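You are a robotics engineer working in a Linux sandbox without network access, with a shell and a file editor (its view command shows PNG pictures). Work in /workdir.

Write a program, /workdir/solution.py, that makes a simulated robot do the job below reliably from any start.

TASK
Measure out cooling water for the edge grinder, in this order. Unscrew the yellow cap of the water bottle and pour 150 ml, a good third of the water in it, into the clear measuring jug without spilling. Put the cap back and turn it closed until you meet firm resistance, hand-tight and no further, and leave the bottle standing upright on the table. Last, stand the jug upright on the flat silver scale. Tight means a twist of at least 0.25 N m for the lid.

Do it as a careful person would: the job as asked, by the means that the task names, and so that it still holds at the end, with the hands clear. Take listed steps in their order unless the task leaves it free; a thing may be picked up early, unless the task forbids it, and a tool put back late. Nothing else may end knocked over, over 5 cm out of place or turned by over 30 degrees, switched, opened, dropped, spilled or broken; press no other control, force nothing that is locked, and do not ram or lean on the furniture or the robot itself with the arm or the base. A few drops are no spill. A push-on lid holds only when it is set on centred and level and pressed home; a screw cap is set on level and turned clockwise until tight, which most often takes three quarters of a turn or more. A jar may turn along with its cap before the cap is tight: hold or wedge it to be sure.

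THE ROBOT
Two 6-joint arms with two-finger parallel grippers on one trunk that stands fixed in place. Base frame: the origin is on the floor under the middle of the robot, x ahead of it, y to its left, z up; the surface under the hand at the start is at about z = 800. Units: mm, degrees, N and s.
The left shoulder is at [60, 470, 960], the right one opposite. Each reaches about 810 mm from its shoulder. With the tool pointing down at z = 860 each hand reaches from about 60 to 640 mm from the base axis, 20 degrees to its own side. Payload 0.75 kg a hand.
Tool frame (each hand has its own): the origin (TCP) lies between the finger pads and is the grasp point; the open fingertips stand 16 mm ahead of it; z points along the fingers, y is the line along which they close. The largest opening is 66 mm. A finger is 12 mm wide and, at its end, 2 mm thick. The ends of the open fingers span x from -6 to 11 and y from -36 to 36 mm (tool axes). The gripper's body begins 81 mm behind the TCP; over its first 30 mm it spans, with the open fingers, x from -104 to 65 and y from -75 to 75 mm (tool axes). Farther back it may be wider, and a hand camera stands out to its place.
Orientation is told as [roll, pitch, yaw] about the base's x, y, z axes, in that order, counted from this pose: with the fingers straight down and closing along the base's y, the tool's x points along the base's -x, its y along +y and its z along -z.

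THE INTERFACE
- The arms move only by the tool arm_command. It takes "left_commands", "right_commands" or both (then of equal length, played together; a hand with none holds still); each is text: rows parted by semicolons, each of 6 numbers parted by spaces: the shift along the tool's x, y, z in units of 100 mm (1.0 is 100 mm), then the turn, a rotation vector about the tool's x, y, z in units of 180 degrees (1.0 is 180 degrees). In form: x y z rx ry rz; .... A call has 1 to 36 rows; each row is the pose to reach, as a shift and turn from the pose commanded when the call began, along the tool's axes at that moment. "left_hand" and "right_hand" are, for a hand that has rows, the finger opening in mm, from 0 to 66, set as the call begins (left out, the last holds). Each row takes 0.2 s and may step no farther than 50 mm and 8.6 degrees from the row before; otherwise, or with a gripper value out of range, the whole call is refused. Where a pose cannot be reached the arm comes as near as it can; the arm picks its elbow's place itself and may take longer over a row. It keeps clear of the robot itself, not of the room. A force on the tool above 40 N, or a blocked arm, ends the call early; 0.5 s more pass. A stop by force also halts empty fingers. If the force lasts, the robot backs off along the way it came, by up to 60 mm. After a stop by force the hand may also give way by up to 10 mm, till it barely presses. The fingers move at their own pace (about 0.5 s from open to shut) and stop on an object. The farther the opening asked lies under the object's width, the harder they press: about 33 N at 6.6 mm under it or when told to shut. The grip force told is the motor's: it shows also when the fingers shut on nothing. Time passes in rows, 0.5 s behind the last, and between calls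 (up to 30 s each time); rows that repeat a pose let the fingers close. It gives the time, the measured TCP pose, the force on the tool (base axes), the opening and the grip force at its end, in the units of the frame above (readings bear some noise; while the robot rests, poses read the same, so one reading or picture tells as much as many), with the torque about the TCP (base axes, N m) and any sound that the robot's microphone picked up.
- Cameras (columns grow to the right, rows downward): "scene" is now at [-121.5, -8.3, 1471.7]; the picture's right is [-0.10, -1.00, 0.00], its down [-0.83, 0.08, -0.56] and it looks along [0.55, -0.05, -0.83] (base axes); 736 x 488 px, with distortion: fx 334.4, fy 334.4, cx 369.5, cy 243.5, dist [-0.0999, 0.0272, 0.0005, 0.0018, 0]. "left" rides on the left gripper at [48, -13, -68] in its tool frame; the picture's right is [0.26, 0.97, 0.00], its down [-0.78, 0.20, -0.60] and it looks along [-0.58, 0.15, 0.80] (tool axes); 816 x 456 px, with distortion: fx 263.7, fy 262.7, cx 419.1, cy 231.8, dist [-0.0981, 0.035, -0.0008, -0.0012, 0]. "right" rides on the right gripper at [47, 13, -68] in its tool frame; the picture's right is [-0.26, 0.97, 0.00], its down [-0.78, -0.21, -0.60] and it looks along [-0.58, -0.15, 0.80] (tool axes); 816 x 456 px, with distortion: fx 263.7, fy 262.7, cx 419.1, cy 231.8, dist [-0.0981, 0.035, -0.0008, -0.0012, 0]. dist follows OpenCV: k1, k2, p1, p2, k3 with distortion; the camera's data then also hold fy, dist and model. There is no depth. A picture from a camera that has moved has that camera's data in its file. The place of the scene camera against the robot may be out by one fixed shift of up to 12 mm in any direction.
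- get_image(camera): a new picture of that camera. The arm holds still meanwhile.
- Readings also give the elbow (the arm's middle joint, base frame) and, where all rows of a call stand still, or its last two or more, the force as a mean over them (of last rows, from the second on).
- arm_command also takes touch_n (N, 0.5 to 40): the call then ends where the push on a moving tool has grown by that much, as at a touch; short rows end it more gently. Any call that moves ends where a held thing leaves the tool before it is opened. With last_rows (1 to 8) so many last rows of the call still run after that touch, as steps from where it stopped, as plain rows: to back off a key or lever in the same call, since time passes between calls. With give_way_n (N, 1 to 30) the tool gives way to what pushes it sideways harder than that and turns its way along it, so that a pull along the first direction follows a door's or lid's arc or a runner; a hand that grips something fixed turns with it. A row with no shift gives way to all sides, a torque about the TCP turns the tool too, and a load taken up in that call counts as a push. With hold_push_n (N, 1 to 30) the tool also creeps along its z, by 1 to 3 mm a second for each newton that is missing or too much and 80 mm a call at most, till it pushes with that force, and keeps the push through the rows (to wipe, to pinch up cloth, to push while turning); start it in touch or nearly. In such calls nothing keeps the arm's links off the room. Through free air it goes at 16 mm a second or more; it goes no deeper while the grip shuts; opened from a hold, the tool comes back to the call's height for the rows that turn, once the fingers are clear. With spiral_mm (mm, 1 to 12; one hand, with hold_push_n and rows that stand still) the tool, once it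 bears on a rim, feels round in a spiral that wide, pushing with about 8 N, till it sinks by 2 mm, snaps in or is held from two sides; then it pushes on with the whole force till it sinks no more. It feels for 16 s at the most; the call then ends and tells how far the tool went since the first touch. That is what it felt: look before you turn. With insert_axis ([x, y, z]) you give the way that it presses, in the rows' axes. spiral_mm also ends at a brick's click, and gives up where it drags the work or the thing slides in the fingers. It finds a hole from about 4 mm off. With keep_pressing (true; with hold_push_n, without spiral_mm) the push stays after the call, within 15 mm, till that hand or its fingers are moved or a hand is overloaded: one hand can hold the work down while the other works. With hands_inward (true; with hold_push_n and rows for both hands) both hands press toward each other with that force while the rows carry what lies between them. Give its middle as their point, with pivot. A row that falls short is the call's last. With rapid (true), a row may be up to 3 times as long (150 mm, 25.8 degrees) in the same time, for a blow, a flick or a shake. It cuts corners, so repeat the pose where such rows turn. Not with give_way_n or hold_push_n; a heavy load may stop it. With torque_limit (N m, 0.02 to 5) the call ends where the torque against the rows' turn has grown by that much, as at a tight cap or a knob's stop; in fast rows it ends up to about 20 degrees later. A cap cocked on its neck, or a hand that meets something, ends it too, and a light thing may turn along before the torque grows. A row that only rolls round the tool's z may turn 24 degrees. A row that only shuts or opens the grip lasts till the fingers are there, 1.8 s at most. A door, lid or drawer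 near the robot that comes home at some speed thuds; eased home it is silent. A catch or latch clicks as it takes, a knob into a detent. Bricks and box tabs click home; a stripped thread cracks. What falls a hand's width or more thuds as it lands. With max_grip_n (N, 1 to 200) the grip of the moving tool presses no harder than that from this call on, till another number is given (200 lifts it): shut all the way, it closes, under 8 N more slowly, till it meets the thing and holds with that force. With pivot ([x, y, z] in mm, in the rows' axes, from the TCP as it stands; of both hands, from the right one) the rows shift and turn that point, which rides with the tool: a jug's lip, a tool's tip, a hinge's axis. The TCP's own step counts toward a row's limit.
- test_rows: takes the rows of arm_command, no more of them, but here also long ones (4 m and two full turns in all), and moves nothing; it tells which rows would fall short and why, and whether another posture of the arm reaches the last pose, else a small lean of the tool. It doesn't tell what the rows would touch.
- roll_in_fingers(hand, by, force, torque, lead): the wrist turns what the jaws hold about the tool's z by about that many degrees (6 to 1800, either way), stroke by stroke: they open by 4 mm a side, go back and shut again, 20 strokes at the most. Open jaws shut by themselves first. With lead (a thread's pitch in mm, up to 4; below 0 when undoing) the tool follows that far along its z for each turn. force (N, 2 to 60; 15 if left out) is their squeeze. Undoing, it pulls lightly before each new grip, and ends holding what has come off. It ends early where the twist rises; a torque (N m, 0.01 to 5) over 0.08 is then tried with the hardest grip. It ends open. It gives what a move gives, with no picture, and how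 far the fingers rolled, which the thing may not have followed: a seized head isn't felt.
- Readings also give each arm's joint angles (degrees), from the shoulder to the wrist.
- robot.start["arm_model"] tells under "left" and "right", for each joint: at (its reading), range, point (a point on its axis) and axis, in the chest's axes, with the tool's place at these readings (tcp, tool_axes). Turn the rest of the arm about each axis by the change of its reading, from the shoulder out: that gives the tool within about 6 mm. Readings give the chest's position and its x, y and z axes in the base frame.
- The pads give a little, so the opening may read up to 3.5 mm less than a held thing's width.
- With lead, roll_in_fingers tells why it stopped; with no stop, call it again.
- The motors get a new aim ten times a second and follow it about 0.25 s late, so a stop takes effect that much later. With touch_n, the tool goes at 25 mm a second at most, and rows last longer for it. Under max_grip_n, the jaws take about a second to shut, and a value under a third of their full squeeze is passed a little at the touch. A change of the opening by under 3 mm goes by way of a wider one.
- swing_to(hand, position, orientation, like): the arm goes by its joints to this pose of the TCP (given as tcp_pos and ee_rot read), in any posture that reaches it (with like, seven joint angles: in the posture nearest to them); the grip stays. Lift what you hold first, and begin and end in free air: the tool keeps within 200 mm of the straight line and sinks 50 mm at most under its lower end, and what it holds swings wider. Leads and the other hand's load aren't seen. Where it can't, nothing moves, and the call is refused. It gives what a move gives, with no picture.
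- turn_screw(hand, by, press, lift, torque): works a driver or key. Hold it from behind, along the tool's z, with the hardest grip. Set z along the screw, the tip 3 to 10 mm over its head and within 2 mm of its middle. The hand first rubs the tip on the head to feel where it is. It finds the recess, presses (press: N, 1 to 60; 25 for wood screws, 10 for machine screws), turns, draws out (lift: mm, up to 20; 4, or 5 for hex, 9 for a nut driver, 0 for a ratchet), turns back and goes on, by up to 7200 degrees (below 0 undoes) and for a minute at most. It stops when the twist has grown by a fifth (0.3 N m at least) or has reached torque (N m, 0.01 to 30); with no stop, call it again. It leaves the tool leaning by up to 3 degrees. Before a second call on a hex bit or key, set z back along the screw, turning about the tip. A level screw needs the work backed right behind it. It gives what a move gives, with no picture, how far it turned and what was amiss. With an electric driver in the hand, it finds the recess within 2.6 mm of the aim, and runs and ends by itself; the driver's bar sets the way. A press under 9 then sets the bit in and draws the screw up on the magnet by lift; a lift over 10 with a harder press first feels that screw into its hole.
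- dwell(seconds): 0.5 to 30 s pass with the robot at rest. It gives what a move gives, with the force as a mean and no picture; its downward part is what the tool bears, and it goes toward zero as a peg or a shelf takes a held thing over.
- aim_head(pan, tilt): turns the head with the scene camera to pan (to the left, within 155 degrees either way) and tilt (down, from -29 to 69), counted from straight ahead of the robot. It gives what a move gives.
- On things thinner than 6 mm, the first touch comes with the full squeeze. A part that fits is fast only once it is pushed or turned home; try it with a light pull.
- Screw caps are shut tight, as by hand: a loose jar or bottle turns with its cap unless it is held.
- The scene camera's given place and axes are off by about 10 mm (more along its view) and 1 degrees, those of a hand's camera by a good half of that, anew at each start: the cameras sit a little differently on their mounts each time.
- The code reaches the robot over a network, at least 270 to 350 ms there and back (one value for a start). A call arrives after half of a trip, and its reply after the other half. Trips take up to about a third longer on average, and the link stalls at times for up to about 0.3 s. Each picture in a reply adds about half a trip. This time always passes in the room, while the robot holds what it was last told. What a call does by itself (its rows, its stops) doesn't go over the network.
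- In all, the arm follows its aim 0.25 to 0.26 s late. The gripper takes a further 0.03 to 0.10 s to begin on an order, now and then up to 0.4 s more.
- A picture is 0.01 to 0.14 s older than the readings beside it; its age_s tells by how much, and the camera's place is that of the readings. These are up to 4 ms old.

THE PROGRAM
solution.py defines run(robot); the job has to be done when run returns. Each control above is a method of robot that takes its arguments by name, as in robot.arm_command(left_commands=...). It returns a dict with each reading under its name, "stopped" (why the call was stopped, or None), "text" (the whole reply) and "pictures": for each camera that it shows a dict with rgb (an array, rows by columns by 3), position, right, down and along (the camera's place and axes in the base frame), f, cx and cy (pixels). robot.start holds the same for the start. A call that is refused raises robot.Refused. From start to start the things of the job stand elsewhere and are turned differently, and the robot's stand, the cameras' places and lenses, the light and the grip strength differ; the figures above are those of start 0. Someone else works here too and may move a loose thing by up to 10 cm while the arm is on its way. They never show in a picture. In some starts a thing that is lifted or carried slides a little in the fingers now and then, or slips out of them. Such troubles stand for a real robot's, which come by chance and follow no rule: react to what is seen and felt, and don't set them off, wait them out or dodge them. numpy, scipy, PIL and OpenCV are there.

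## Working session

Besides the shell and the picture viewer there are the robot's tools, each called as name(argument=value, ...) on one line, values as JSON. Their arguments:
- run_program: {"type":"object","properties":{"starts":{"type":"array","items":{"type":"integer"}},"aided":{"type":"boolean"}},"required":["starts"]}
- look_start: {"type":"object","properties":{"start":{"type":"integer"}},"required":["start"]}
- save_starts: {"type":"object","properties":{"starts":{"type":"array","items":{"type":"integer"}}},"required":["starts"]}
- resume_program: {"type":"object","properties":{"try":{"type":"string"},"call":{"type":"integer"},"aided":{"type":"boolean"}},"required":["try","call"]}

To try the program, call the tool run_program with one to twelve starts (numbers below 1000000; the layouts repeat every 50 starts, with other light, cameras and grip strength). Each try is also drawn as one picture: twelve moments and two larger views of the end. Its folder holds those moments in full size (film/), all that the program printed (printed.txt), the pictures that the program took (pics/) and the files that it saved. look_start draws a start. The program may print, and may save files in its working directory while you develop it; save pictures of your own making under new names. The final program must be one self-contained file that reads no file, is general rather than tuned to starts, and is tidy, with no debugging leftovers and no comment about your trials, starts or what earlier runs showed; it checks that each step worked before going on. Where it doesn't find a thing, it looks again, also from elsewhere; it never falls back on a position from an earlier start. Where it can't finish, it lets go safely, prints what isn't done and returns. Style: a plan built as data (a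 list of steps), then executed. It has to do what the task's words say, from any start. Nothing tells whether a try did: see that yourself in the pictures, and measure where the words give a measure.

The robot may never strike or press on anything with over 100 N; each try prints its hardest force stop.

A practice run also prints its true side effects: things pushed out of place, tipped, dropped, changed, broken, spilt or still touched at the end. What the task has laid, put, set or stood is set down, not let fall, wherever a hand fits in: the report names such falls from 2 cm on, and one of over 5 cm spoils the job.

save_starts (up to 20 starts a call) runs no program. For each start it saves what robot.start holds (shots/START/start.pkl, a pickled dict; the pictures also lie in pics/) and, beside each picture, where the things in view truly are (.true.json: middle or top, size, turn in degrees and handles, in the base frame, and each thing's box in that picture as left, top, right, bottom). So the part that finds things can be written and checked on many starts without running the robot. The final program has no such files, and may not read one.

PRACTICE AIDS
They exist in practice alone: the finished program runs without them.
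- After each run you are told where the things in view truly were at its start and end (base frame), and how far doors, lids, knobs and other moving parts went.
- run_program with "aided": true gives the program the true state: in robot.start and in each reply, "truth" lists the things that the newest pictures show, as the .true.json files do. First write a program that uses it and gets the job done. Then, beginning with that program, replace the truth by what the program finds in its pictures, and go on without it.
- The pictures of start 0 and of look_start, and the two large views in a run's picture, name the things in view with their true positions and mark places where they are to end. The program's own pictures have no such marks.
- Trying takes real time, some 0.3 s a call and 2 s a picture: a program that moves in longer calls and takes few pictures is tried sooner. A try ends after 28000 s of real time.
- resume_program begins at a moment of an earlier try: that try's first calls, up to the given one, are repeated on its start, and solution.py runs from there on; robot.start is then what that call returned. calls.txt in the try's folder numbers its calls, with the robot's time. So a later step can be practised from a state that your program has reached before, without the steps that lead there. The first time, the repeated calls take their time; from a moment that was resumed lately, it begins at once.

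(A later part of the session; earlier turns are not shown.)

```bash
cd /workdir && cat dev/s1_core.py
```

```text
"""Measure out 150 ml of water into the jug, close the bottle, and stand the jug on the scale.

The left hand holds the bottle from the side and the right hand works its cap from above.
Lengths are in mm and angles in degrees, in the robot's base frame.
"""
import cv2
import numpy as np
from scipy.ndimage import map_coordinates
from scipy.optimize import brentq, least_squares
from scipy.spatial.transform import Rotation

TABLE = 800.0
WANTED_ML = 150.0

BOTTLE_RADIUS = 32.0
CAP_RADIUS = 16.0
RING_FOOT, RING_TOP = 196.3, 202.0
CAP_FOOT, CAP_TOP = 203.0, 216.0
MOUTH = 213.0

JUG_HEIGHT = 145.0
JUG_RIM, JUG_BASE, JUG_SPOUT, JUG_HANDLE = 59.2, 50.0, 71.2, 101.0

SCALE_LENGTH, SCALE_WIDTH, SCALE_HEIGHT = 220.0, 170.0, 18.0

UP = np.array([0.0, 0.0, 1.0])


class Trouble(Exception):
    """A step could not be done."""


# ---------------------------------------------------------------- geometry

def norm(v):
    return np.linalg.norm(v, axis=-1)


def unit(v):
    v = np.asarray(v, float)
    return v / np.maximum(norm(v), 1e-9)[..., None]


def turn(vector):
    return Rotation.from_rotvec(vector, degrees=True).as_matrix()


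def turn_vector(matrix):
    return Rotation.from_matrix(matrix).as_rotvec(degrees=True)


def about_y(angle):
    c, s = np.cos(np.radians(angle)), np.sin(np.radians(angle))
    return np.array([[c, 0, s], [0, 1, 0], [-s, 0, c]])


def about_z(angle):
    c, s = np.cos(np.radians(angle)), np.sin(np.radians(angle))
    return np.array([[c, -s, 0], [s, c, 0], [0, 0, 1]])


def angle_between(a, b):
    return np.degrees(np.arctan2(norm(np.cross(a, b)), np.dot(a, b)))


def turn_onto(a, b):
    """The least turn that brings direction a onto direction b."""
    return turn(unit(np.cross(a, b)) * angle_between(a, b))


def heading_of(v):
    return np.degrees(np.arctan2(v[1], v[0]))


def toward(heading):
    a = np.radians(heading)
    return np.stack([np.cos(a), np.sin(a), np.zeros_like(a)], -1)


def wrapped(angle):
    return (angle + 180) % 360 - 180


def at_height(point, z):
    return np.array([point[0], point[1], z], float)


def tool_axes(heading, dip, roll=0.0):
    """Tool axes with the fingers along a heading, dipped below the horizon."""
    return about_z(heading) @ about_y(90 + dip) @ about_z(roll)


class Pose:
    """A frame: its origin p and its axes R."""

    def __init__(self, p, R=np.eye(3)):
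        self.p, self.R = np.array(p, float), R

    def __matmul__(self, other):
        if isinstance(other, Pose):
            return Pose(self @ other.p, self.R @ other.R)
        return self.p + np.asarray(other, float) @ self.R.T

    def inverse(self):
        return Pose(-self.p @ self.R, self.R.T)

    def shifted(self, shift):
        return Pose(self.p + shift, self.R)

    def turned(self, matrix, pivot=None):
        pivot = self.p if pivot is None else pivot
        return Pose(pivot + matrix @ (self.p - pivot), matrix @ self.R)

    def nudged(self, x, pivot=None):
        return self.turned(turn(x[3:]), pivot).shifted(x[:3])

    def line_to(self, other, mm, degrees):
        shift, spin = other.p - self.p, turn_vector(other.R @ self.R.T)
        count = int(np.ceil(max(1, norm(shift) / mm, norm(spin) / degrees)))
        return [self.nudged(np.r_[shift, spin] * k / count) for k in range(1, count + 1)]


# ---------------------------------------------------------------- the arms

UPPER_ARM = np.array([59.55, 0.0, 300.0])
FOREARM, HAND = 300.0, 199.7
JOINT_LOW = np.array([-175.0, -104, 2, -175, -105, -175])
JOINT_HIGH = np.array([175.0, 70, 178, 175, 126, 175])
READ_ZERO = np.diag([-1.0, 1.0, -1.0])
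OPEN = 66.0


class Arm:
    """One arm. Poses are true ones: the joints' offsets, sag and friction are allowed for."""

    def __init__(self, robot, readings, name):
        self.robot, self.readings, self.name = robot, readings, name
        self.side = 1 if name == "right" else -1
        self.shoulder = np.array([60.0, -470.0 * self.side, 960.0])
        camera_axes = np.array([[-0.256 * self.side, -0.7757, -0.5769],
                                [0.9667, -0.2054 * self.side, -0.1528 * self.side],
                                [0.0, -0.5968, 0.8024]])
        self.mount = Pose([47.7, 12.5 * self.side, -67.5], turn(turn_vector(camera_axes)))
        self.offsets = np.zeros(6)
        self.load = 0.0
        self.adopt()

    def links(self, q):
        """The tool's pose, and a point on each joint's axis with that axis."""
        waist = about_z(self.side * q[0])
        elbow = self.shoulder + waist @ about_y(q[1]) @ UPPER_ARM
        forearm = waist @ about_y(q[1] + q[2]) @ about_z(self.side * q[3])
        wrist = elbow + forearm[:, 2] * FOREARM
        R = forearm @ about_y(q[4]) @ about_z(self.side * q[5])
        points = [self.shoulder, self.shoulder, elbow, wrist, wrist, wrist]
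        axes = [self.side * UP, waist[:, 1], waist[:, 1], self.side * forearm[:, 2], forearm[:, 1], self.side * R[:, 2]]
        return Pose(wrist + R[:, 2] * HAND, R), np.array(points), np.array(axes)

    def forward(self, q):
        return self.links(q)[0]

    def solve(self, pose, near=None):
        """Joint angles for a pose; beyond its reach the arm is left stretched."""
        wrist = pose.p - pose.R[:, 2] * HAND - self.shoulder
        upper = norm(UPPER_ARM)
        span = np.clip(norm(wrist), 20, upper + FOREARM - 1e-6)
        crook = np.degrees(np.arctan2(UPPER_ARM[0], UPPER_ARM[2]))
        raised = np.degrees(np.arccos((upper ** 2 + span ** 2 - FOREARM ** 2) / (2 * upper * span)))
        bent = np.degrees(np.arccos((upper ** 2 + FOREARM ** 2 - span ** 2) / (2 * upper * FOREARM)))
        waist = heading_of(wrist)
        shoulder, elbow = angle_between(UP, wrist) - raised - crook, 180 - bent + crook
        M = (about_z(waist) @ about_y(shoulder + elbow)).T @ pose.R
        postures = [np.array([self.side * waist, shoulder, elbow, self.side * heading_of(flip * M[:, 2]),
                              flip * angle_between(UP, M[:, 2]), self.side * heading_of([-flip * M[2, 0], flip * M[2, 1]])])
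                    for flip in (1, -1)]
        return min(postures, key=lambda q: abs(q[3]) if near is None else abs(q - near).sum())

    def slack(self, pose):
        """Degrees to spare before a joint's end, a stretched elbow or a straight wrist."""
        q = self.solve(pose)
        return min((q - JOINT_LOW).min() - 6, (JOINT_HIGH - q).min() - 6, q[2] - 30, abs(q[4]) - 12)

    def call(self, control, **arguments):
        reply = getattr(self.robot, control)(**arguments)
        self.readings.update(reply)
        return reply

    @property
    def width(self):
        return self.readings[self.name + "_gripper_width"]

    @property
    def force(self):
        return np.array(self.readings[self.name + "_contact_force"])

    @property
    def joints(self):
        return np.delete(self.readings[self.name + "_joint angles"], 2) + self.offsets

    @property
    def pose(self):
        rounding = self.readings[self.name + "_tcp_pos"] - self.forward(self.joints - self.offsets).p
        return self.forward(self.joints).shifted(rounding)

    def softness(self, q):
        """By how much each joint sags, and by how much friction holds it back."""
        tool, points, axes = self.links(q)
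        upper, fore, hand = np.cross(np.diff([*points[1:4], tool.p], axis=0), -UP) @ axes[1] / 1000
        levers = (np.cross(tool.p - points, -UP) * axes).sum(1) / 1000
        shoulder, elbow = upper + fore + 0.2 * hand, fore + hand
        carried = self.load * levers * np.array([0, 0.22, 0.13, 1.3, 0.5, 0])
        sag = np.array([0, 3.28 * shoulder - 0.125, 0.255 + 0.2 * elbow, 3.4 * levers[3], 0.115 + 0.96 * levers[4], 0])
        friction = np.array([0.13, 0.375 + 1.68 * shoulder, 0.285 + 0.5 * elbow, 0.15, 0.2 + 0.32 * levers[4], 0.2])
        return sag + carried, friction + 0.5 * abs(carried)

    def aim_for(self, q, way=0.0):
        """The pose to command so that joints moving in these ways (-1, 0, 1) come to q."""
        sag, friction = self.softness(q)
        return self.forward(q - self.offsets - sag + way * friction)

    def adopt(self):
        """Go on from where the arm stands, after a move whose end was not ours to choose."""
        self.goal = self.joints
        self.aim = self.aim_for(self.goal)

    def send(self, aims, grip=None, **options):
        """Command these poses in turn; gives why the arm stopped early, or None."""
        rows = []
        for aim in aims:
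            rows += (rows[-1] if rows else self.aim).line_to(aim, 48, 8.3)
        if grip is not None:
            options[self.name + "_hand"] = float(grip)
        for first in range(0, len(rows), 36):
            part = rows[first:first + 36]
            steps = [self.aim.inverse() @ row for row in part]
            text = "; ".join(" ".join(f"{v:.5f}" for v in np.r_[s.p / 100, turn_vector(s.R) / 180]) for s in steps)
            stopped = self.call("arm_command", **{self.name + "_commands": text}, **options)["stopped"]
            self.aim = part[-1]
            if stopped:
                self.adopt()
                return stopped
        return None

    def follow_joints(self, postures, **options):
        aims = []
        for q in postures:
            aims.append(self.aim_for(q, np.clip((q - self.goal) / 0.04, -1, 1)))
            self.goal = q
        return self.send(aims + [aims[-1]] * 2 + [self.aim_for(self.goal)], **options)

    def follow(self, poses, **options):
        postures = [self.goal]
        for pose in poses:
            postures.append(self.solve(pose, postures[-1]))
        return self.follow_joints(postures[1:], **options)

    def move(self, *poses, mm=22.0, degrees=4.5, **options):
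        """Go along straight lines through the poses, at most so far in each fifth of a second."""
        path = [self.forward(self.goal)]
        for pose in poses:
            path += path[-1].line_to(pose, mm, degrees)
        return self.follow(path[1:], **options)

    def sweep(self, pose, **options):
        """Go to a pose by turning all joints evenly."""
        q = self.solve(pose)
        count = int(np.ceil(max(2, (abs(q - self.goal) / [3, 4, 5, 7, 7, 7]).max())))
        return self.follow_joints(np.linspace(self.goal, q, count + 1)[1:], **options)

    def settle(self, pose=None, mm=0.8, degrees=0.4, tries=4):
        """Creep up to a pose until the readings show that the tool is there."""
        pose = pose or self.forward(self.goal)
        self.goal = self.solve(pose, self.goal)
        extra = way = np.zeros(6)
        for _ in range(tries):
            now = self.pose
            if norm(now.p - pose.p) < mm and norm(turn_vector(now.R @ pose.R.T)) < degrees:
                return True
            error = self.goal - self.solve(now, self.goal)
            before, way = way, np.sign(error) * (abs(error) > [0.04, 0.06, 0.06, 0.12, 0.12, 0.1])
            extra = np.where(way * before > 0, extra + np.clip(error, -0.6, 0.6), 0)
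            if self.send([self.aim_for(self.goal + extra, 0.85 * way)] * 3 + [self.aim_for(self.goal)]):
                break
        return False

    def swing(self, pose):
        """Go to a pose in free air, and so know anew what is commanded."""
        q = self.solve(pose)
        aim = self.aim_for(q)
        angles = Rotation.from_matrix(aim.R @ READ_ZERO).as_euler("xyz", degrees=True)
        reply = self.call("swing_to", hand=self.name, position=aim.p.tolist(), orientation=angles.tolist(),
                          like=np.insert(q, 2, 0).tolist())
        self.goal, self.aim = q, aim
        if reply["stopped"]:
            self.adopt()

    def grip(self, width, rows=4, **options):
        return self.send([self.aim] * rows, grip=width, **options)

    def look(self):
        picture = self.robot.get_image(camera=self.name)["pictures"][self.name]
        return View(picture, self.pose @ self.mount)
```

```bash
cd /workdir && cat dev/s2_see.py && cat dev/x5.py dev/devtail.py dev/build.sh
```

```text
# ---------------------------------------------------------------- pictures

def blur(image, sigma):
    return cv2.GaussianBlur(image, (0, 0), sigma)


def blur_within(image, mask, sigma):
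    return blur(image * mask, sigma) / (blur(mask, sigma) + 1e-3)


def shrunk(mask, size):
    return cv2.erode(mask.astype(np.float32), np.ones((size, size), np.uint8))


def sample(image, pixels):
    return map_coordinates(image, [pixels[..., 1], pixels[..., 0]], order=1, mode="nearest")


class View:
    """A picture with the pose of its camera (axes: right, down, along)."""

    def __init__(self, picture, pose=None):
        self.picture = picture
        self.rgb = picture["rgb"]
        axes = np.column_stack([picture["right"], picture["down"], picture["along"]])
        self.pose = pose or Pose(picture["position"], turn(turn_vector(axes)))
        self.focal = np.array([picture["f"], picture.get("fy", picture["f"])], float)
        self.centre = np.array([picture["cx"], picture["cy"]], float)
        self.dist = np.array(picture.get("dist", np.zeros(5)), float)

    def seen_from(self, pose):
        return View(self.picture, pose)

    def distort(self, xy):
        k1, k2, p1, p2, k3 = self.dist
        x, y = xy[..., 0], xy[..., 1]
        r2 = x * x + y * y
        gain = 1 + r2 * (k1 + r2 * (k2 + r2 * k3))
        return np.stack([x * gain + 2 * p1 * x * y + p2 * (r2 + 2 * x * x),
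                         y * gain + 2 * p2 * x * y + p1 * (r2 + 2 * y * y)], -1)

    def project(self, points):
        local = self.pose.inverse() @ points
        xy = np.clip(local[..., :2] / np.maximum(local[..., 2:], 1e-3), -4, 4)
        return self.centre + self.focal * self.distort(xy)

    def rays(self, pixels):
        xy = seen = (np.asarray(pixels, float) - self.centre) / self.focal
        for _ in range(12):
            xy = xy + 0.7 * (seen - self.distort(xy))
        return unit(np.concatenate([xy, np.ones_like(xy[..., :1])], -1)) @ self.pose.R.T

    def on_level(self, pixels, z):
        rays = self.rays(pixels)
        return self.pose.p + rays * (z - self.pose.p[2]) / rays[..., 2:]

    def inside(self, pixels, border=3):
        return ((pixels > border) & (pixels < np.array(self.rgb.shape[1::-1]) - 1 - border)).all(-1)

    def plan(self, grid, z):
        """The picture laid onto a level grid at height z, and where it shows lit things."""
        pixels = self.project(grid.points(z, fine=2)).astype(np.float32)
        image = cv2.remap(self.rgb.astype(np.float32), pixels[..., 0], pixels[..., 1], cv2.INTER_CUBIC)
        image = blur(image.clip(0), 0.9)[::2, ::2]
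        return image, shrunk((image.mean(2) > 62) & (image.max(2) < 250), 5)


class Grid:
    """A level raster whose rows run along x and whose columns run along y."""

    def __init__(self, low, high, step):
        self.low, self.step = np.array(low[:2], float), step
        self.shape = tuple(((np.array(high[:2]) - self.low) / step).round().astype(int))

    def place(self, cells, z):
        xy = self.low + self.step * np.asarray(cells, float)
        return np.concatenate([xy, np.full_like(xy[..., :1], z)], -1)

    def points(self, z, fine=1):
        return self.place(np.moveaxis(np.indices(np.multiply(self.shape, fine)), 0, -1) / fine, z)


def edge_points(view, corners, counts):
    """Pixels along each side of a line through corners, with that side's normals."""
    points, normals = [], []
    for a, b, count in zip(corners, corners[1:], counts):
        line = a + (b - a) * np.linspace(0.12, 0.88, count)[:, None]
        pixels = view.project(line)
        points.append(pixels)
        normals.append(unit(view.project(line + 0.1 * unit(b - a)) - pixels)[:, ::-1] * [-1, 1])
    return np.vstack(points), np.vstack(normals)


def fit_outline(images, outlines, spread, reaches, least_step, start=None):
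    """Fit parameters so that outlines(x) lie where the images fall along the outlines' normals.

    Gives the parameters and the share of the outlines' points that then lie on an edge.
    """
    x = np.zeros(len(spread)) if start is None else start
    for reach in reaches:
        offsets = np.arange(-reach, reach + 0.01, 0.1)
        edges = []
        for image, (points, normals) in zip(images, outlines(x)):
            probes = points[:, None] + offsets[:, None] * normals[:, None]
            fall = sample(image, probes - normals[:, None]) - sample(image, probes + normals[:, None])
            edges.append((points + offsets[fall.argmax(1), None] * normals, normals, fall.max(1) > least_step))
        targets, normals, found = (np.concatenate(part) for part in zip(*edges))

        def misses(y):
            points = np.vstack([outline[0] for outline in outlines(y)])
            return ((points - targets) * normals).sum(1) * found

        loss = "soft_l1" if reach == reaches[0] else "cauchy"
        x = least_squares(lambda y: np.r_[misses(y) / 0.5, y / spread], x, loss=loss).x
    return x, np.mean(found & (abs(misses(x)) < 1))


# ---------------------------------------------------------------- calibration

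TABLE_GRID = Grid((180, -540), (1000, 600), 2.0)
FINGERTIP = np.array([4.0, 0.0, 15.5])


def finger_edges(view, width=OPEN):
    """The outline of both fingers near their tips, in a view whose pose is given in the tool's frame."""
    edges = []
    for side in (-1, 1):
        corners = np.array([[14.0, 13.6, -11.8], [8.6, 1.2, 15.6], [8.6, 0.2, 15.6], [-1.3, 0, 15.2], [-17.8, 4.5, -31.8]])
        corners[:, 1] = 0.45 + side * (corners[:, 1] + width / 2)
        points, normals = edge_points(view, corners, (12, 0, 8, 24))
        edges.append((points, side * normals))
    return tuple(np.vstack(part) for part in zip(*edges))


def find_mount(arm, views):
    """The camera's true seat on the hand, from where the open fingers show in its pictures."""
    darkness = -blur(np.mean([view.rgb.mean(2).clip(0, 130) for view in views], 0), 1)

    def outlines(x):
        return [finger_edges(views[0].seen_from(arm.mount.nudged(x)))]

    def contrast(x):
        points, normals = outlines(x)[0]
        return (sample(darkness, points - 6 * normals) - sample(darkness, points + 6 * normals)).clip(-30, 30).mean()

    shifts = np.arange(-15.0, 16, 3)
    start = max((np.array([x, y, z, 0, 0, 0]) for x in shifts for y in shifts for z in shifts[::2]), key=contrast)
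    x, share = fit_outline([darkness], outlines, np.array([8, 8, 8, 0.4, 0.4, 0.4]), (12, 5, 3), 3, start)
    if share < 0.6:
        raise Trouble(f"the {arm.name} camera does not show its fingers")
    return arm.mount.nudged(x)


def table_grain(view):
    """The felt's grain in a view, laid onto the table and of even contrast, and where it shows."""
    image, mask = view.plan(TABLE_GRID, TABLE)
    light = np.log(image.mean(2) + 5)
    grain = light - blur_within(light, mask, 3)
    return grain * mask / np.sqrt(blur_within(grain * grain, mask, 4) + 1e-5), mask


def match_grain(grain, reference, reach, least, half=16):
    """Pairs of grid cells at which two pictures of the table show the same patch."""
    pairs = []
    edge = half + reach
    for i in range(edge, TABLE_GRID.shape[0] - edge, 18):
        for j in range(edge, TABLE_GRID.shape[1] - edge, 18):
            patch = np.s_[i - half:i + half + 1, j - half:j + half + 1]
            if grain[1][patch].mean() < 0.9 or reference[1][patch].mean() < 0.8:
                continue
            around = reference[0][i - edge:i + edge + 1, j - edge:j + edge + 1]
            likeness = cv2.matchTemplate(around, grain[0][patch], cv2.TM_CCORR) / (2 * half + 1) ** 2
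            a, b = np.unravel_index(likeness.argmax(), likeness.shape)
            if likeness[a, b] > least and 0 < min(a, b) and max(a, b) < 2 * reach:
                pairs.append([[i, j], np.array([i, j]) - reach + summit(likeness, (a, b))])
    return np.array(pairs).reshape(-1, 2, 2)


def summit(values, cell):
    """The place of a peak between the cells of an array."""
    place = np.array(cell, float)
    for axis, step in enumerate(np.eye(len(cell), dtype=int)):
        before, after = (values[tuple((cell + way * step) % values.shape)] for way in (-1, 1))
        place[axis] += 0.5 * (before - after) / min(before + after - 2 * values[tuple(cell)], -1e-9)
    return place


def register(view, reference):
    """Place a view by the table's grain. Gives the placed view, its pixels and their table points, or None."""
    best, pairs = view, np.zeros((0, 2, 2))
    for spin in (0, 3.5, -3.5, 7, -7, 10.5, -10.5):
        spun = view.seen_from(view.pose.turned(about_z(spin)))
        found = match_grain(table_grain(spun), reference, 30, 0.2)
        if len(found) >= 8:
            agreed = cv2.findHomography(found[:, 0].copy(), found[:, 1].copy(), cv2.RANSAC, 1.5)[1].ravel() > 0
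            if agreed.sum() > len(pairs):
                best, pairs = spun, found[agreed]
        if len(pairs) > 30:
            break
    for again in (False, True, True):
        if again:
            pairs = match_grain(table_grain(best), reference, 4, 0.3)
        if len(pairs) < (20 if again else 8):
            return None
        pixels, points = best.project(TABLE_GRID.place(pairs[:, 0], TABLE)), TABLE_GRID.place(pairs[:, 1], TABLE)

        def misses(x):
            return np.r_[(best.seen_from(best.pose.nudged(x)).project(points) - pixels).ravel() / 0.3, x[:3] / 30, x[3:] / 8]

        best = best.seen_from(best.pose.nudged(least_squares(misses, np.zeros(6), loss="cauchy" if again else "soft_l1").x))
    good = norm(best.project(points) - pixels) < 0.8
    return best, pixels[good], points[good]


def calibrate(scene, arms, sightings):
    """Find the joints' offsets and the cameras' true seats; gives the scene camera's true pose.

    A sighting holds an arm, its joint readings, pixels of its camera and the scene's pixels for the same table points.
    """
    def misses(x):
        eye = scene.seen_from(scene.pose.nudged(x[:6]))
        result = []
        for arm, joints, pixels, scene_pixels in sightings:
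            y = x[6 + 12 * arms.index(arm):][:12]
            camera = arm.forward(joints + y[:6]) @ arm.mount.nudged(y[6:], FINGERTIP)
            local = camera.inverse() @ eye.on_level(scene_pixels, TABLE)
            result.append(250 * (unit(local) - pixels).ravel())
        return np.r_[np.concatenate(result), x / spread]

    spread = np.array([6, 6, 8, 0.8, 0.8, 0.8] + [0.5, 0.3, 0.4, 3, 3, 3, 0.3, 0.3, 0.3, 0.15, 0.15, 0.15] * len(arms))
    x = least_squares(misses, np.zeros(len(spread)), x_scale=spread).x
    for arm, y in zip(arms, x[6:].reshape(-1, 12)):
        arm.offsets = y[:6]
        arm.goal = arm.goal + y[:6]
        arm.mount = arm.mount.nudged(y[6:], FINGERTIP)
    note('calib', x[:6], x[6:18], x[18:], 'rms', np.std(misses(x)))
    return scene.pose.nudged(x[:6])


# ---------------------------------------------------------------- the yellow cap and ring

def yellowness(view):
    rgb = view.rgb.astype(np.float32)
    lit = rgb[(rgb.min(2) > 70) & (rgb.max(2) < 240)]
    cast = np.median(lit / lit.mean(1, keepdims=True), 0) if len(lit) > 500 else np.ones(3)
    rgb = blur(rgb / cast.astype(np.float32), 0.7)
    excess = np.minimum(rgb[..., 0], 1.25 * rgb[..., 1]) - rgb[..., 2]
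    return excess, excess / (rgb.max(2) + 25)


def yellow_spots(view, least_area=25):
    """The middle and area of each yellow spot, the largest first."""
    mask = cv2.morphologyEx((yellowness(view)[1] > 0.4).astype(np.uint8), cv2.MORPH_CLOSE, np.ones((3, 3), np.uint8))
    _, _, stats, middles = cv2.connectedComponentsWithStats(mask)
    spots = [(middle, area) for middle, area in zip(middles[1:], stats[1:, cv2.CC_STAT_AREA]) if area >= least_area]
    return sorted(spots, key=lambda spot: -spot[1])


def drum_outline(view, middle, axis, radius, height):
    """Pixels and outward normals of a cylinder's outline."""
    eye = view.pose.p - middle
    near = eye - axis * (eye @ axis)
    edge = np.arccos(min(radius / max(norm(near), 1e-6), 0.95))
    near, across = unit(near), unit(np.cross(axis, near))
    arcs = []
    for end in (1, -1):
        facing = end * (eye @ axis) > height / 2
        angles = np.linspace(edge, 2 * np.pi - edge, 26) if facing else np.linspace(-edge, edge, 26)
        arcs.append((angles[2:-2], np.full(22, end * height / 2)))
    arcs += [(np.full(8, side * edge), np.linspace(-0.38, 0.38, 8) * height) for side in (1, -1)]
    lines = [view.project(middle + radius * (np.cos(a)[:, None] * near + np.sin(a)[:, None] * across) + z[:, None] * axis)
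             for a, z in arcs]
    points = np.vstack(lines)
    normals = unit(np.vstack([np.gradient(line, axis=0) for line in lines]))[:, ::-1] * [-1, 1]
    return points, normals * np.sign(((points - view.project(middle)) * normals).sum(1))[:, None]


def fit_yellow(views, guess, axis, height, spread, within=60.0):
    """The middle of a yellow cylinder as wide as the cap, near a guess; None where it does not show."""
    spread = np.broadcast_to(spread, 3).astype(float)
    sights = []
    for view in views:
        rays = [view.rays(middle) for middle, _ in yellow_spots(view)]
        rays = [ray for ray in rays if norm(np.cross(ray, guess - view.pose.p)) < within]
        sights += [(view, ray) for ray in rays[:1]]
    if not sights:
        return None
    start = least_squares(lambda x: np.concatenate([np.cross(ray, guess + x - view.pose.p) for view, ray in sights] + [x / spread]),
                          np.zeros(3)).x
    images = [yellowness(view)[0] for view, _ in sights]

    def outlines(x):
        return [drum_outline(view, guess + x, axis, CAP_RADIUS - 0.2, height) for view, _ in sights]

    x, share = max((fit_outline(images, outlines, spread, (14, 7, 3), 12, first) for first in (start, np.zeros(3))),
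                   key=lambda fit: fit[1])
    note('  yellow', guess + x, 'moved', x, 'share', round(share, 2), len(sights))
    return guess + x if share > 0.3 else None


def aimed(arm,target,place,roll=0,lead=8):
    d=np.array(target)-place; return Pose(place,tool_axes(heading_of(d),angle_between(d,UP)-90,roll)@about_y(lead))
def main(robot):
    rd=dict(robot.start); L,R=arms=[Arm(robot,rd,n) for n in('left','right')]
    for a in arms: a.swing(Pose([300,-a.side*480,1160],tool_axes(0,90)))
    robot.aim_head(pan=3,tilt=47); ps=[robot.get_image(camera='scene')['pictures']['scene'] for k in range(2)]
    scene=View(dict(ps[0],rgb=np.mean([p['rgb'] for p in ps],0))); ref=table_grain(scene); S=[]
    for a in arms:
        V=[]
        for hd,r,z,lean,dip,roll in [(25,380,1170,-20,70,-25),(45,480,1150,15,85,40),(62,420,1130,20,55,-10),(45,330,1100,0,100,0)]:
            hd*=a.side; a.sweep(Pose(at_height(a.shoulder+toward(hd)*r,z),about_z(hd)@turn([-lean*a.side,0,0])@tool_axes(0,dip,roll*a.side))); tell(a); V.append((a.look(),a.joints,a.pose))
        a.mount=find_mount(a,[v[0] for v in V])
        for v,q,p in V:
            g=register(v.seen_from(p@a.mount),ref)
            if g: k=np.linspace(0,len(g[1])-1,40).astype(int); S.append((a,q,g[0].rays(g[1][k])@g[0].pose.R,scene.project(g[2][k]))); note(len(g[1]))
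        if a is L: a.sweep(Pose([300,380,1160],tool_axes(-20,60)))
    scene=scene.seen_from(calibrate(scene,arms,S)); ref=table_grain(scene)
    keep('cal',dict(scene=(scene.pose.p,scene.pose.R),**{a.name:(a.offsets,a.mount.p,a.mount.R) for a in arms}))
    def sc(): return View(robot.get_image(camera='scene')['pictures']['scene'],scene.pose)
    zc=TABLE+(RING_FOOT+CAP_TOP)/2; H=CAP_TOP-RING_FOOT
    c=[scene.on_level(m,zc) for m,_ in yellow_spots(scene)]; c=[p for p in c if p[1]>-200][0]
    c=fit_yellow([scene],c,UP,H,[20,20,.01]); truth('lid')
    R.sweep(Pose([250,-330,1200],tool_axes(35,85)))
    hd=heading_of(c-L.shoulder); A=tool_axes(hd,0); over=lambda z:Pose(at_height(c+toward(hd)*12,z),A)
    L.sweep(over(1120)); L.move(over(1020)); tell(L); L.settle(); tell(L,'settled')
    c=fit_yellow([L.look()],c,UP,H,20); truth('lid')
    L.move(over(975),mm=10); tell(L); L.settle(); tell(L,'settled'); fit_yellow([L.look()],c,UP,H,20)
    L.move(over(900),mm=8); tell(L); L.settle(); tell(L,'settled'); fit_yellow([L.look()],c,UP,H,20); truth('water bottle')
    L.grip(0); tell(L,'grip');  c1=fit_yellow([L.look()],c,UP,H,20); truth('water bottle')
    inhand=L.pose.inverse()@c
    L.move(over(1080),mm=12); st=np.array([300,-110,1020.]); A=tool_axes(heading_of(st-L.shoulder),0)
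    L.move(Pose(st+UP*60,A),Pose(st,A)); tell(L); L.settle(); tell(L,'station'); c=L.pose@inhand; note('expect',c)
    fit_yellow([L.look()],c,UP,H,20); fit_yellow([sc()],c,UP,H,[20,20,.01]); truth('water bottle','lid')
    B=tool_axes(heading_of(st-R.shoulder),90)
    R.move(Pose(c+UP*50-toward(heading_of(st-R.shoulder))*30,B)); R.settle(); tell(R); v=R.look(); c=fit_yellow([v],c,UP,H,20)
    g=register(v,ref)
    if g: note('reg',g[0].pose.p-v.pose.p,turn_vector(g[0].pose.R@v.pose.R.T),len(g[1]))
    R.move(Pose(c+UP*32,B),mm=8); R.settle(); tell(R); c=fit_yellow([R.look()],c,UP,H,20)
    R.move(Pose(c+UP*10,B),mm=6); R.settle(); tell(R); fit_yellow([R.look()],c,UP,H,20); truth('water bottle','lid')
    R.grip(0); tell(R); tell(L); R.look(); sc(); truth('water bottle','lid')
    for k in range(3):
        r=R.call('roll_in_fingers',hand='right',by=-360,force=30,lead=-3); R.adopt(); tell(R); tell(L); R.look(); L.look(); sc(); truth('water bottle','lid')
        if R.width<34: break

# ---- dev
import pickle, time
np.set_printoptions(precision=1,suppress=True,linewidth=200)
TRUTH={}; LOG=[]; STATE={}
def note(*a): print('[%d %.0f]'%(len(LOG),STATE.get('clock',0)),*[round(float(x),2) if isinstance(x,(float,np.floating)) else x for x in a])
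class Spy:
    def __init__(s,r):
        s._r=r; s.start=r.start; s.Refused=r.Refused; STATE.update({k:v for k,v in r.start.items() if k.startswith(('left_','right_','clock'))})
        for t in r.start.get('truth',[]): TRUTH[t['name']]=t
    def __getattr__(s,n):
        def f(**kw):
            r=getattr(s._r,n)(**kw); STATE.update({k:v for k,v in r.items() if k.startswith(('left_','right_','clock'))})
            tr=[t for t in r.get('truth',[]) if 'squa' not in t['name']]
            for t in tr: TRUTH[t['name']]=t
            LOG.append(dict(name=n,kw=kw,text=r['text'],stopped=r['stopped'],state=dict(STATE),truth=tr))
            ex=[l for l in r['text'].split('\n') if not l.startswith(('left_','right_','chest','head','clock','taken')) and 'joints allow' not in l]
            if ex: note('   >',n,ex)
            return r
        return f
def tell(a,tag=''):
    g=a.forward(a.goal); note(tag,a.name,a.pose.p,'err',a.pose.p-g.p,turn_vector(a.pose.R@g.R.T),'q',a.joints.round(),'F',a.force,a.readings[a.name+'_moment'],'w',a.width,a.readings[a.name+'_finger_force'])
def truth(*names):
    for n in names:
        if n in TRUTH: note('  TRUE',{k:v for k,v in TRUTH[n].items() if k not in('size','handles')})
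KEEP={}
def keep(k,v): KEEP.setdefault(k,[]).append((len(LOG),v))
_run=globals().get('main') or run
def run(robot):
    t=time.process_time()
    try: _run(Spy(robot))
    finally: pickle.dump((LOG,KEEP),open('log.pkl','wb')); print('cpu',round(time.process_time()-t))
#!/bin/bash
cd /workdir; cat dev/s1_core.py dev/s2_see.py $(ls dev/s2b_*.py dev/s3_job.py 2>/dev/null) $1 dev/devtail.py > solution.py; python3 -m py_compile solution.py
```

View /workdir/runs/007_start0/film.png

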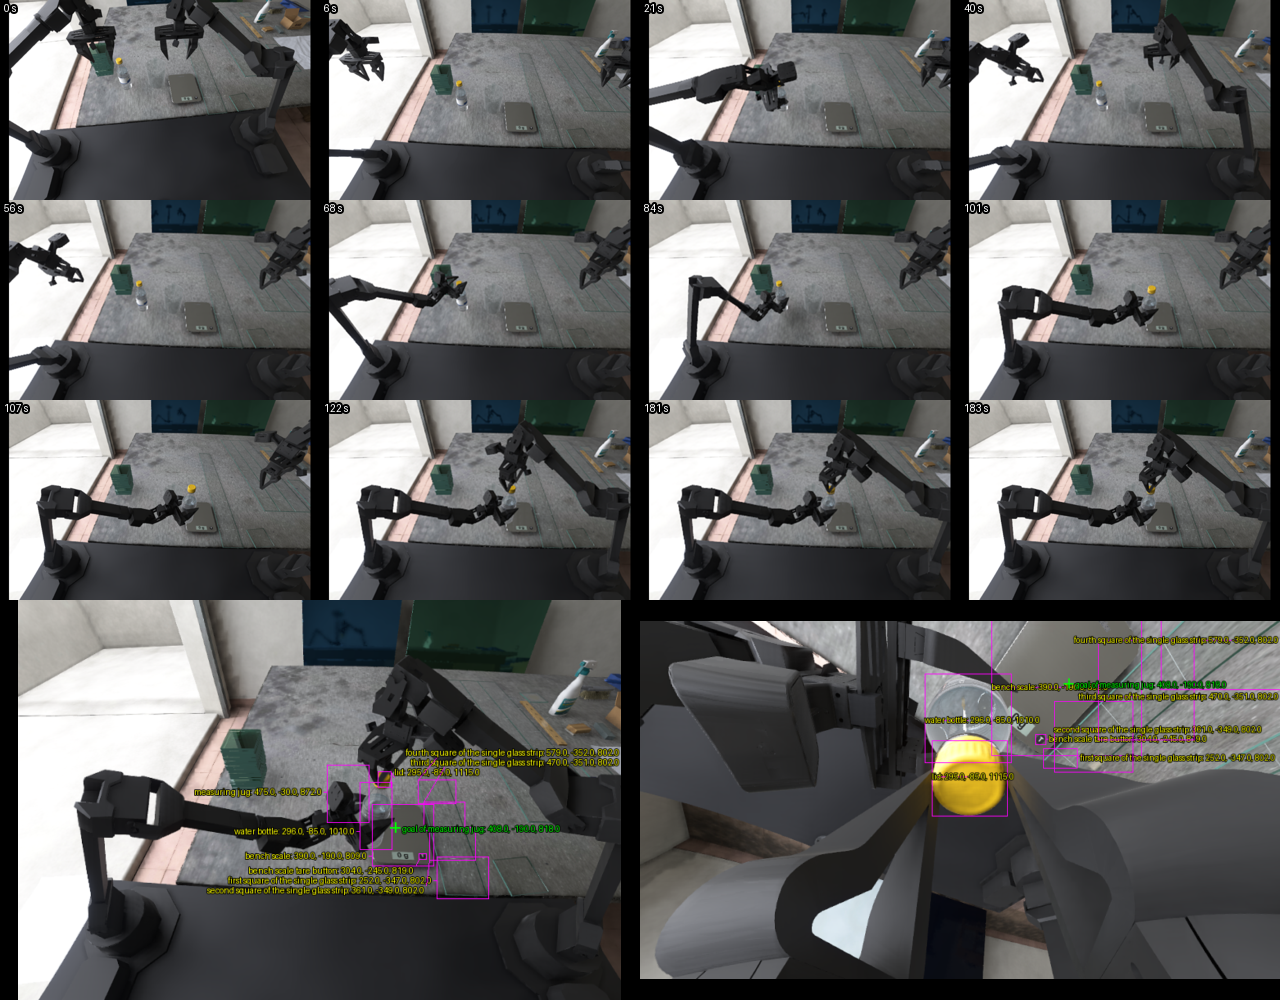

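```bash
cd /workdir && ls runs/007_start0/pics/*.png | tail -22 && tail -32 runs/007_start0/printed.txt | cut -c1-400 && tail -30 runs/007_start0/calls.txt | cut -c1-140
```

```text
runs/007_start0/pics/008_left.png
runs/007_start0/pics/011_left.png
runs/007_start0/pics/014_left.png
runs/007_start0/pics/016_left.png
runs/007_start0/pics/020_right.png
runs/007_start0/pics/023_right.png
runs/007_start0/pics/026_right.png
runs/007_start0/pics/028_right.png
runs/007_start0/pics/039_left.png
runs/007_start0/pics/047_left.png
runs/007_start0/pics/051_left.png
runs/007_start0/pics/053_left.png
runs/007_start0/pics/062_left.png
runs/007_start0/pics/064_scene.png
runs/007_start0/pics/071_right.png
runs/007_start0/pics/079_right.png
runs/007_start0/pics/081_right.png
runs/007_start0/pics/083_right.png
runs/007_start0/pics/084_scene.png
runs/007_start0/pics/087_right.png
runs/007_start0/pics/088_left.png
runs/007_start0/pics/089_scene.png
[38 86] settled left [462.4 145.2 899.6] err [ 0.6  0.1 -0.4] [-0.1 -0.1  0.2] q [ 39.  33. 127.   0. -70.  -0.] F [-0.5  0.8  0.5] [0.15, 0.19, -0.02] w 66.0 0.1
[39 86]   yellow [ 451.6  153.2 1012.5] moved [-0.9  0.6  4.6] share 0.28 1
[39 86]   TRUE {'name': 'water bottle', 'centre': [448.0, 159.0, 906.0], 'yaw': 11.0, 'tilt': 0, 'foot_top_z': [800.0, 1013.0]}
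[40 89] grip left [462.1 144.5 900. ] err [ 0.3 -0.6  0. ] [-0.1 -0.2  0. ] q [ 39.  33. 127.   0. -70.  -0.] F [-1.2 -1.2 -0.2] [-0.08, -0.12, 0.11] w 54.0 32.7
[41 89]   yellow [ 452.7  153.5 1017.8] moved [ 0.2  0.9 10. ] share 0.28 1
[41 89]   TRUE {'name': 'water bottle', 'centre': [448.0, 160.0, 907.0], 'yaw': 11.0, 'tilt': 0, 'foot_top_z': [800.0, 1013.0]}
[43 99]  left [ 299.5 -110.3 1010.5] err [-0.5 -0.3 -9.5] [ 1.   0.3 -0.2] q [ 67.  27. 100.  -0. -37.   0.] F [ 0.  -0.4 -5.8] [-0.27, -0.18, -0.05] w 53.0 30.0
[47 106] station left [ 299.5 -110.  1017.3] err [-0.5 -0.  -2.7] [ 0.2  0.1 -0.1] q [ 68.  27. 100.  -0. -37.   0.] F [ 1.1 -3.3 -4.3] [-0.5, -0.15, 0.05] w 53.0 30.2
[47 106] expect [ 295.4  -99.2 1125.2]
[48 106]   yellow [ 282.3  -84.6 1153.8] moved [-13.1  14.5  28.6] share 0.12 1
[49 106]   yellow [ 287.7  -86.2 1125.2] moved [-7.7 13.  -0. ] share 0.5 1
[49 106]   TRUE {'name': 'water bottle', 'centre': [293.0, -89.0, 1021.0], 'yaw': -16.0, 'tilt': 2, 'foot_top_z': [913.0, 1128.0]}
[49 106]   TRUE {'name': 'lid', 'centre': [292.0, -86.0, 1124.0], 'yaw': -16.0, 'tilt': 2, 'foot_top_z': [1117.0, 1131.0]}
[54 118]  right [ 279.2 -123.9 1175.5] err [0.4 0.3 0.3] [ 0.2 -0.  -0.2] q [ 58.  18.  43.   0. 119.   1.] F [ 0.1 -2.7 -3.1] [-0.05, 0.02, 0.06] w 66.0 0.0
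[55 118]   yellow [ 292.6  -83.9 1109.9] moved [ -2.8  15.2 -15.3] share 0.8 1
[55 118] reg [1.  0.4 1.6] [0.  0.1 0. ] 228
[60 129]  right [ 292.7  -82.9 1141.8] err [ 0.1  1.  -0.2] [ 0.2 -0.   0.3] q [ 59.  26.  37.   0. 117.   2.] F [10.4 17.7 14.5] [-0.34, 0.21, 0.03] w 66.0 0.1
[61 129]   yellow [ 291.6  -86.5 1112.5] moved [-1.  -2.6  2.6] share 0.67 1
[62 132]  right [ 291.1  -86.5 1122.3] err [-0.6 -0.  -0.2] [ 0.1 -0.1 -0. ] q [ 59.  22.  48.  -0. 110.   3.] F [5.  8.8 5.1] [-0.21, 0.16, 0.03] w 66.0 0.0
[63 132]   yellow [ 292.   -86.5 1113.2] moved [ 0.4 -0.   0.7] share 0.72 1
[63 132]   TRUE {'name': 'water bottle', 'centre': [293.0, -88.0, 1018.0], 'yaw': -16.0, 'tilt': 1, 'foot_top_z': [911.0, 1126.0]}
[63 132]   TRUE {'name': 'lid', 'centre': [292.0, -86.0, 1122.0], 'yaw': -16.0, 'tilt': 1, 'foot_top_z': [1115.0, 1129.0]}
[64 135]  right [ 291.3  -86.4 1122.3] err [-0.4  0.1 -0.2] [ 0.1 -0.2  0. ] q [ 59.  22.  48.  -0. 110.   3.] F [ 6.7 10.6  7.2] [-0.42, 0.08, 0.08] w 30.0 32.9
[64 135]  left [ 299.3 -109.1 1014.1] err [-0.7  0.9 -5.9] [ 0.7  0.3 -0. ] q [ 67.  27. 101.  -0. -37.   0.] F [-1.3 -0.6 -3.3] [-0.02, 0.06, 0.01] w 53.0 30.7
[66 135]   TRUE {'name': 'water bottle', 'centre': [293.0, -88.0, 1018.0], 'yaw': -16.0, 'tilt': 1, 'foot_top_z': [911.0, 1126.0]}
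[66 135]   TRUE {'name': 'lid', 'centre': [292.0, -85.0, 1122.0], 'yaw': -16.0, 'tilt': 1, 'foot_top_z': [1115.0, 1129.0]}
[67 181]    > roll_in_fingers ['fingers rolled: -128.0', 'strokes: 6', 'stopped: the arm has no room for the strokes']
[67 181]  right [ 291.4  -89.3 1123. ] err [-0.2  0.2 -0.1] [0. 0. 0.] q [  59.   22.   48.   -1.  111. -171.] F [-4.3 -8.5 -3.9] [0.4, -0.25, -0.01] w 30.2 33.3
[67 181]  left [ 302.  -106.7 1005.8] err [  2.    3.3 -14.2] [2.  0.7 0.3] q [ 67.  27. 101.  -0. -36.  -0.] F [-0.7  0.3 -0.6] [-0.02, -0.01, 0.06] w 53.0 30.1
[70 181]   TRUE {'name': 'water bottle', 'centre': [296.0, -85.0, 1010.0], 'yaw': -16.0, 'tilt': 0, 'foot_top_z': [903.0, 1117.0]}
[70 181]   TRUE {'name': 'lid', 'centre': [295.0, -85.0, 1115.0], 'yaw': 109.0, 'tilt': 0, 'foot_top_z': [1108.0, 1121.0]}
cpu 10
41 89.2 s get_image
42 94.2 s arm_command
43 99.1 s arm_command
44 100.8 s arm_command
45 102.4 s arm_command
46 104.1 s arm_command
47 105.8 s arm_command
48 106.2 s get_image
49 107.0 s get_image
50 110.9 s arm_command
51 112.6 s arm_command
52 114.3 s arm_command
53 116.0 s arm_command
54 117.7 s arm_command
55 118.0 s get_image
56 121.9 s arm_command
57 123.6 s arm_command
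58 125.3 s arm_command
59 127.0 s arm_command
60 128.8 s arm_command
61 129.1 s get_image
62 131.8 s arm_command
63 132.1 s get_image
64 134.6 s arm_command
65 135.0 s get_image
66 135.5 s get_image
67 180.9 s roll_in_fingers
68 181.2 s get_image
69 181.8 s get_image
70 182.4 s get_image
```

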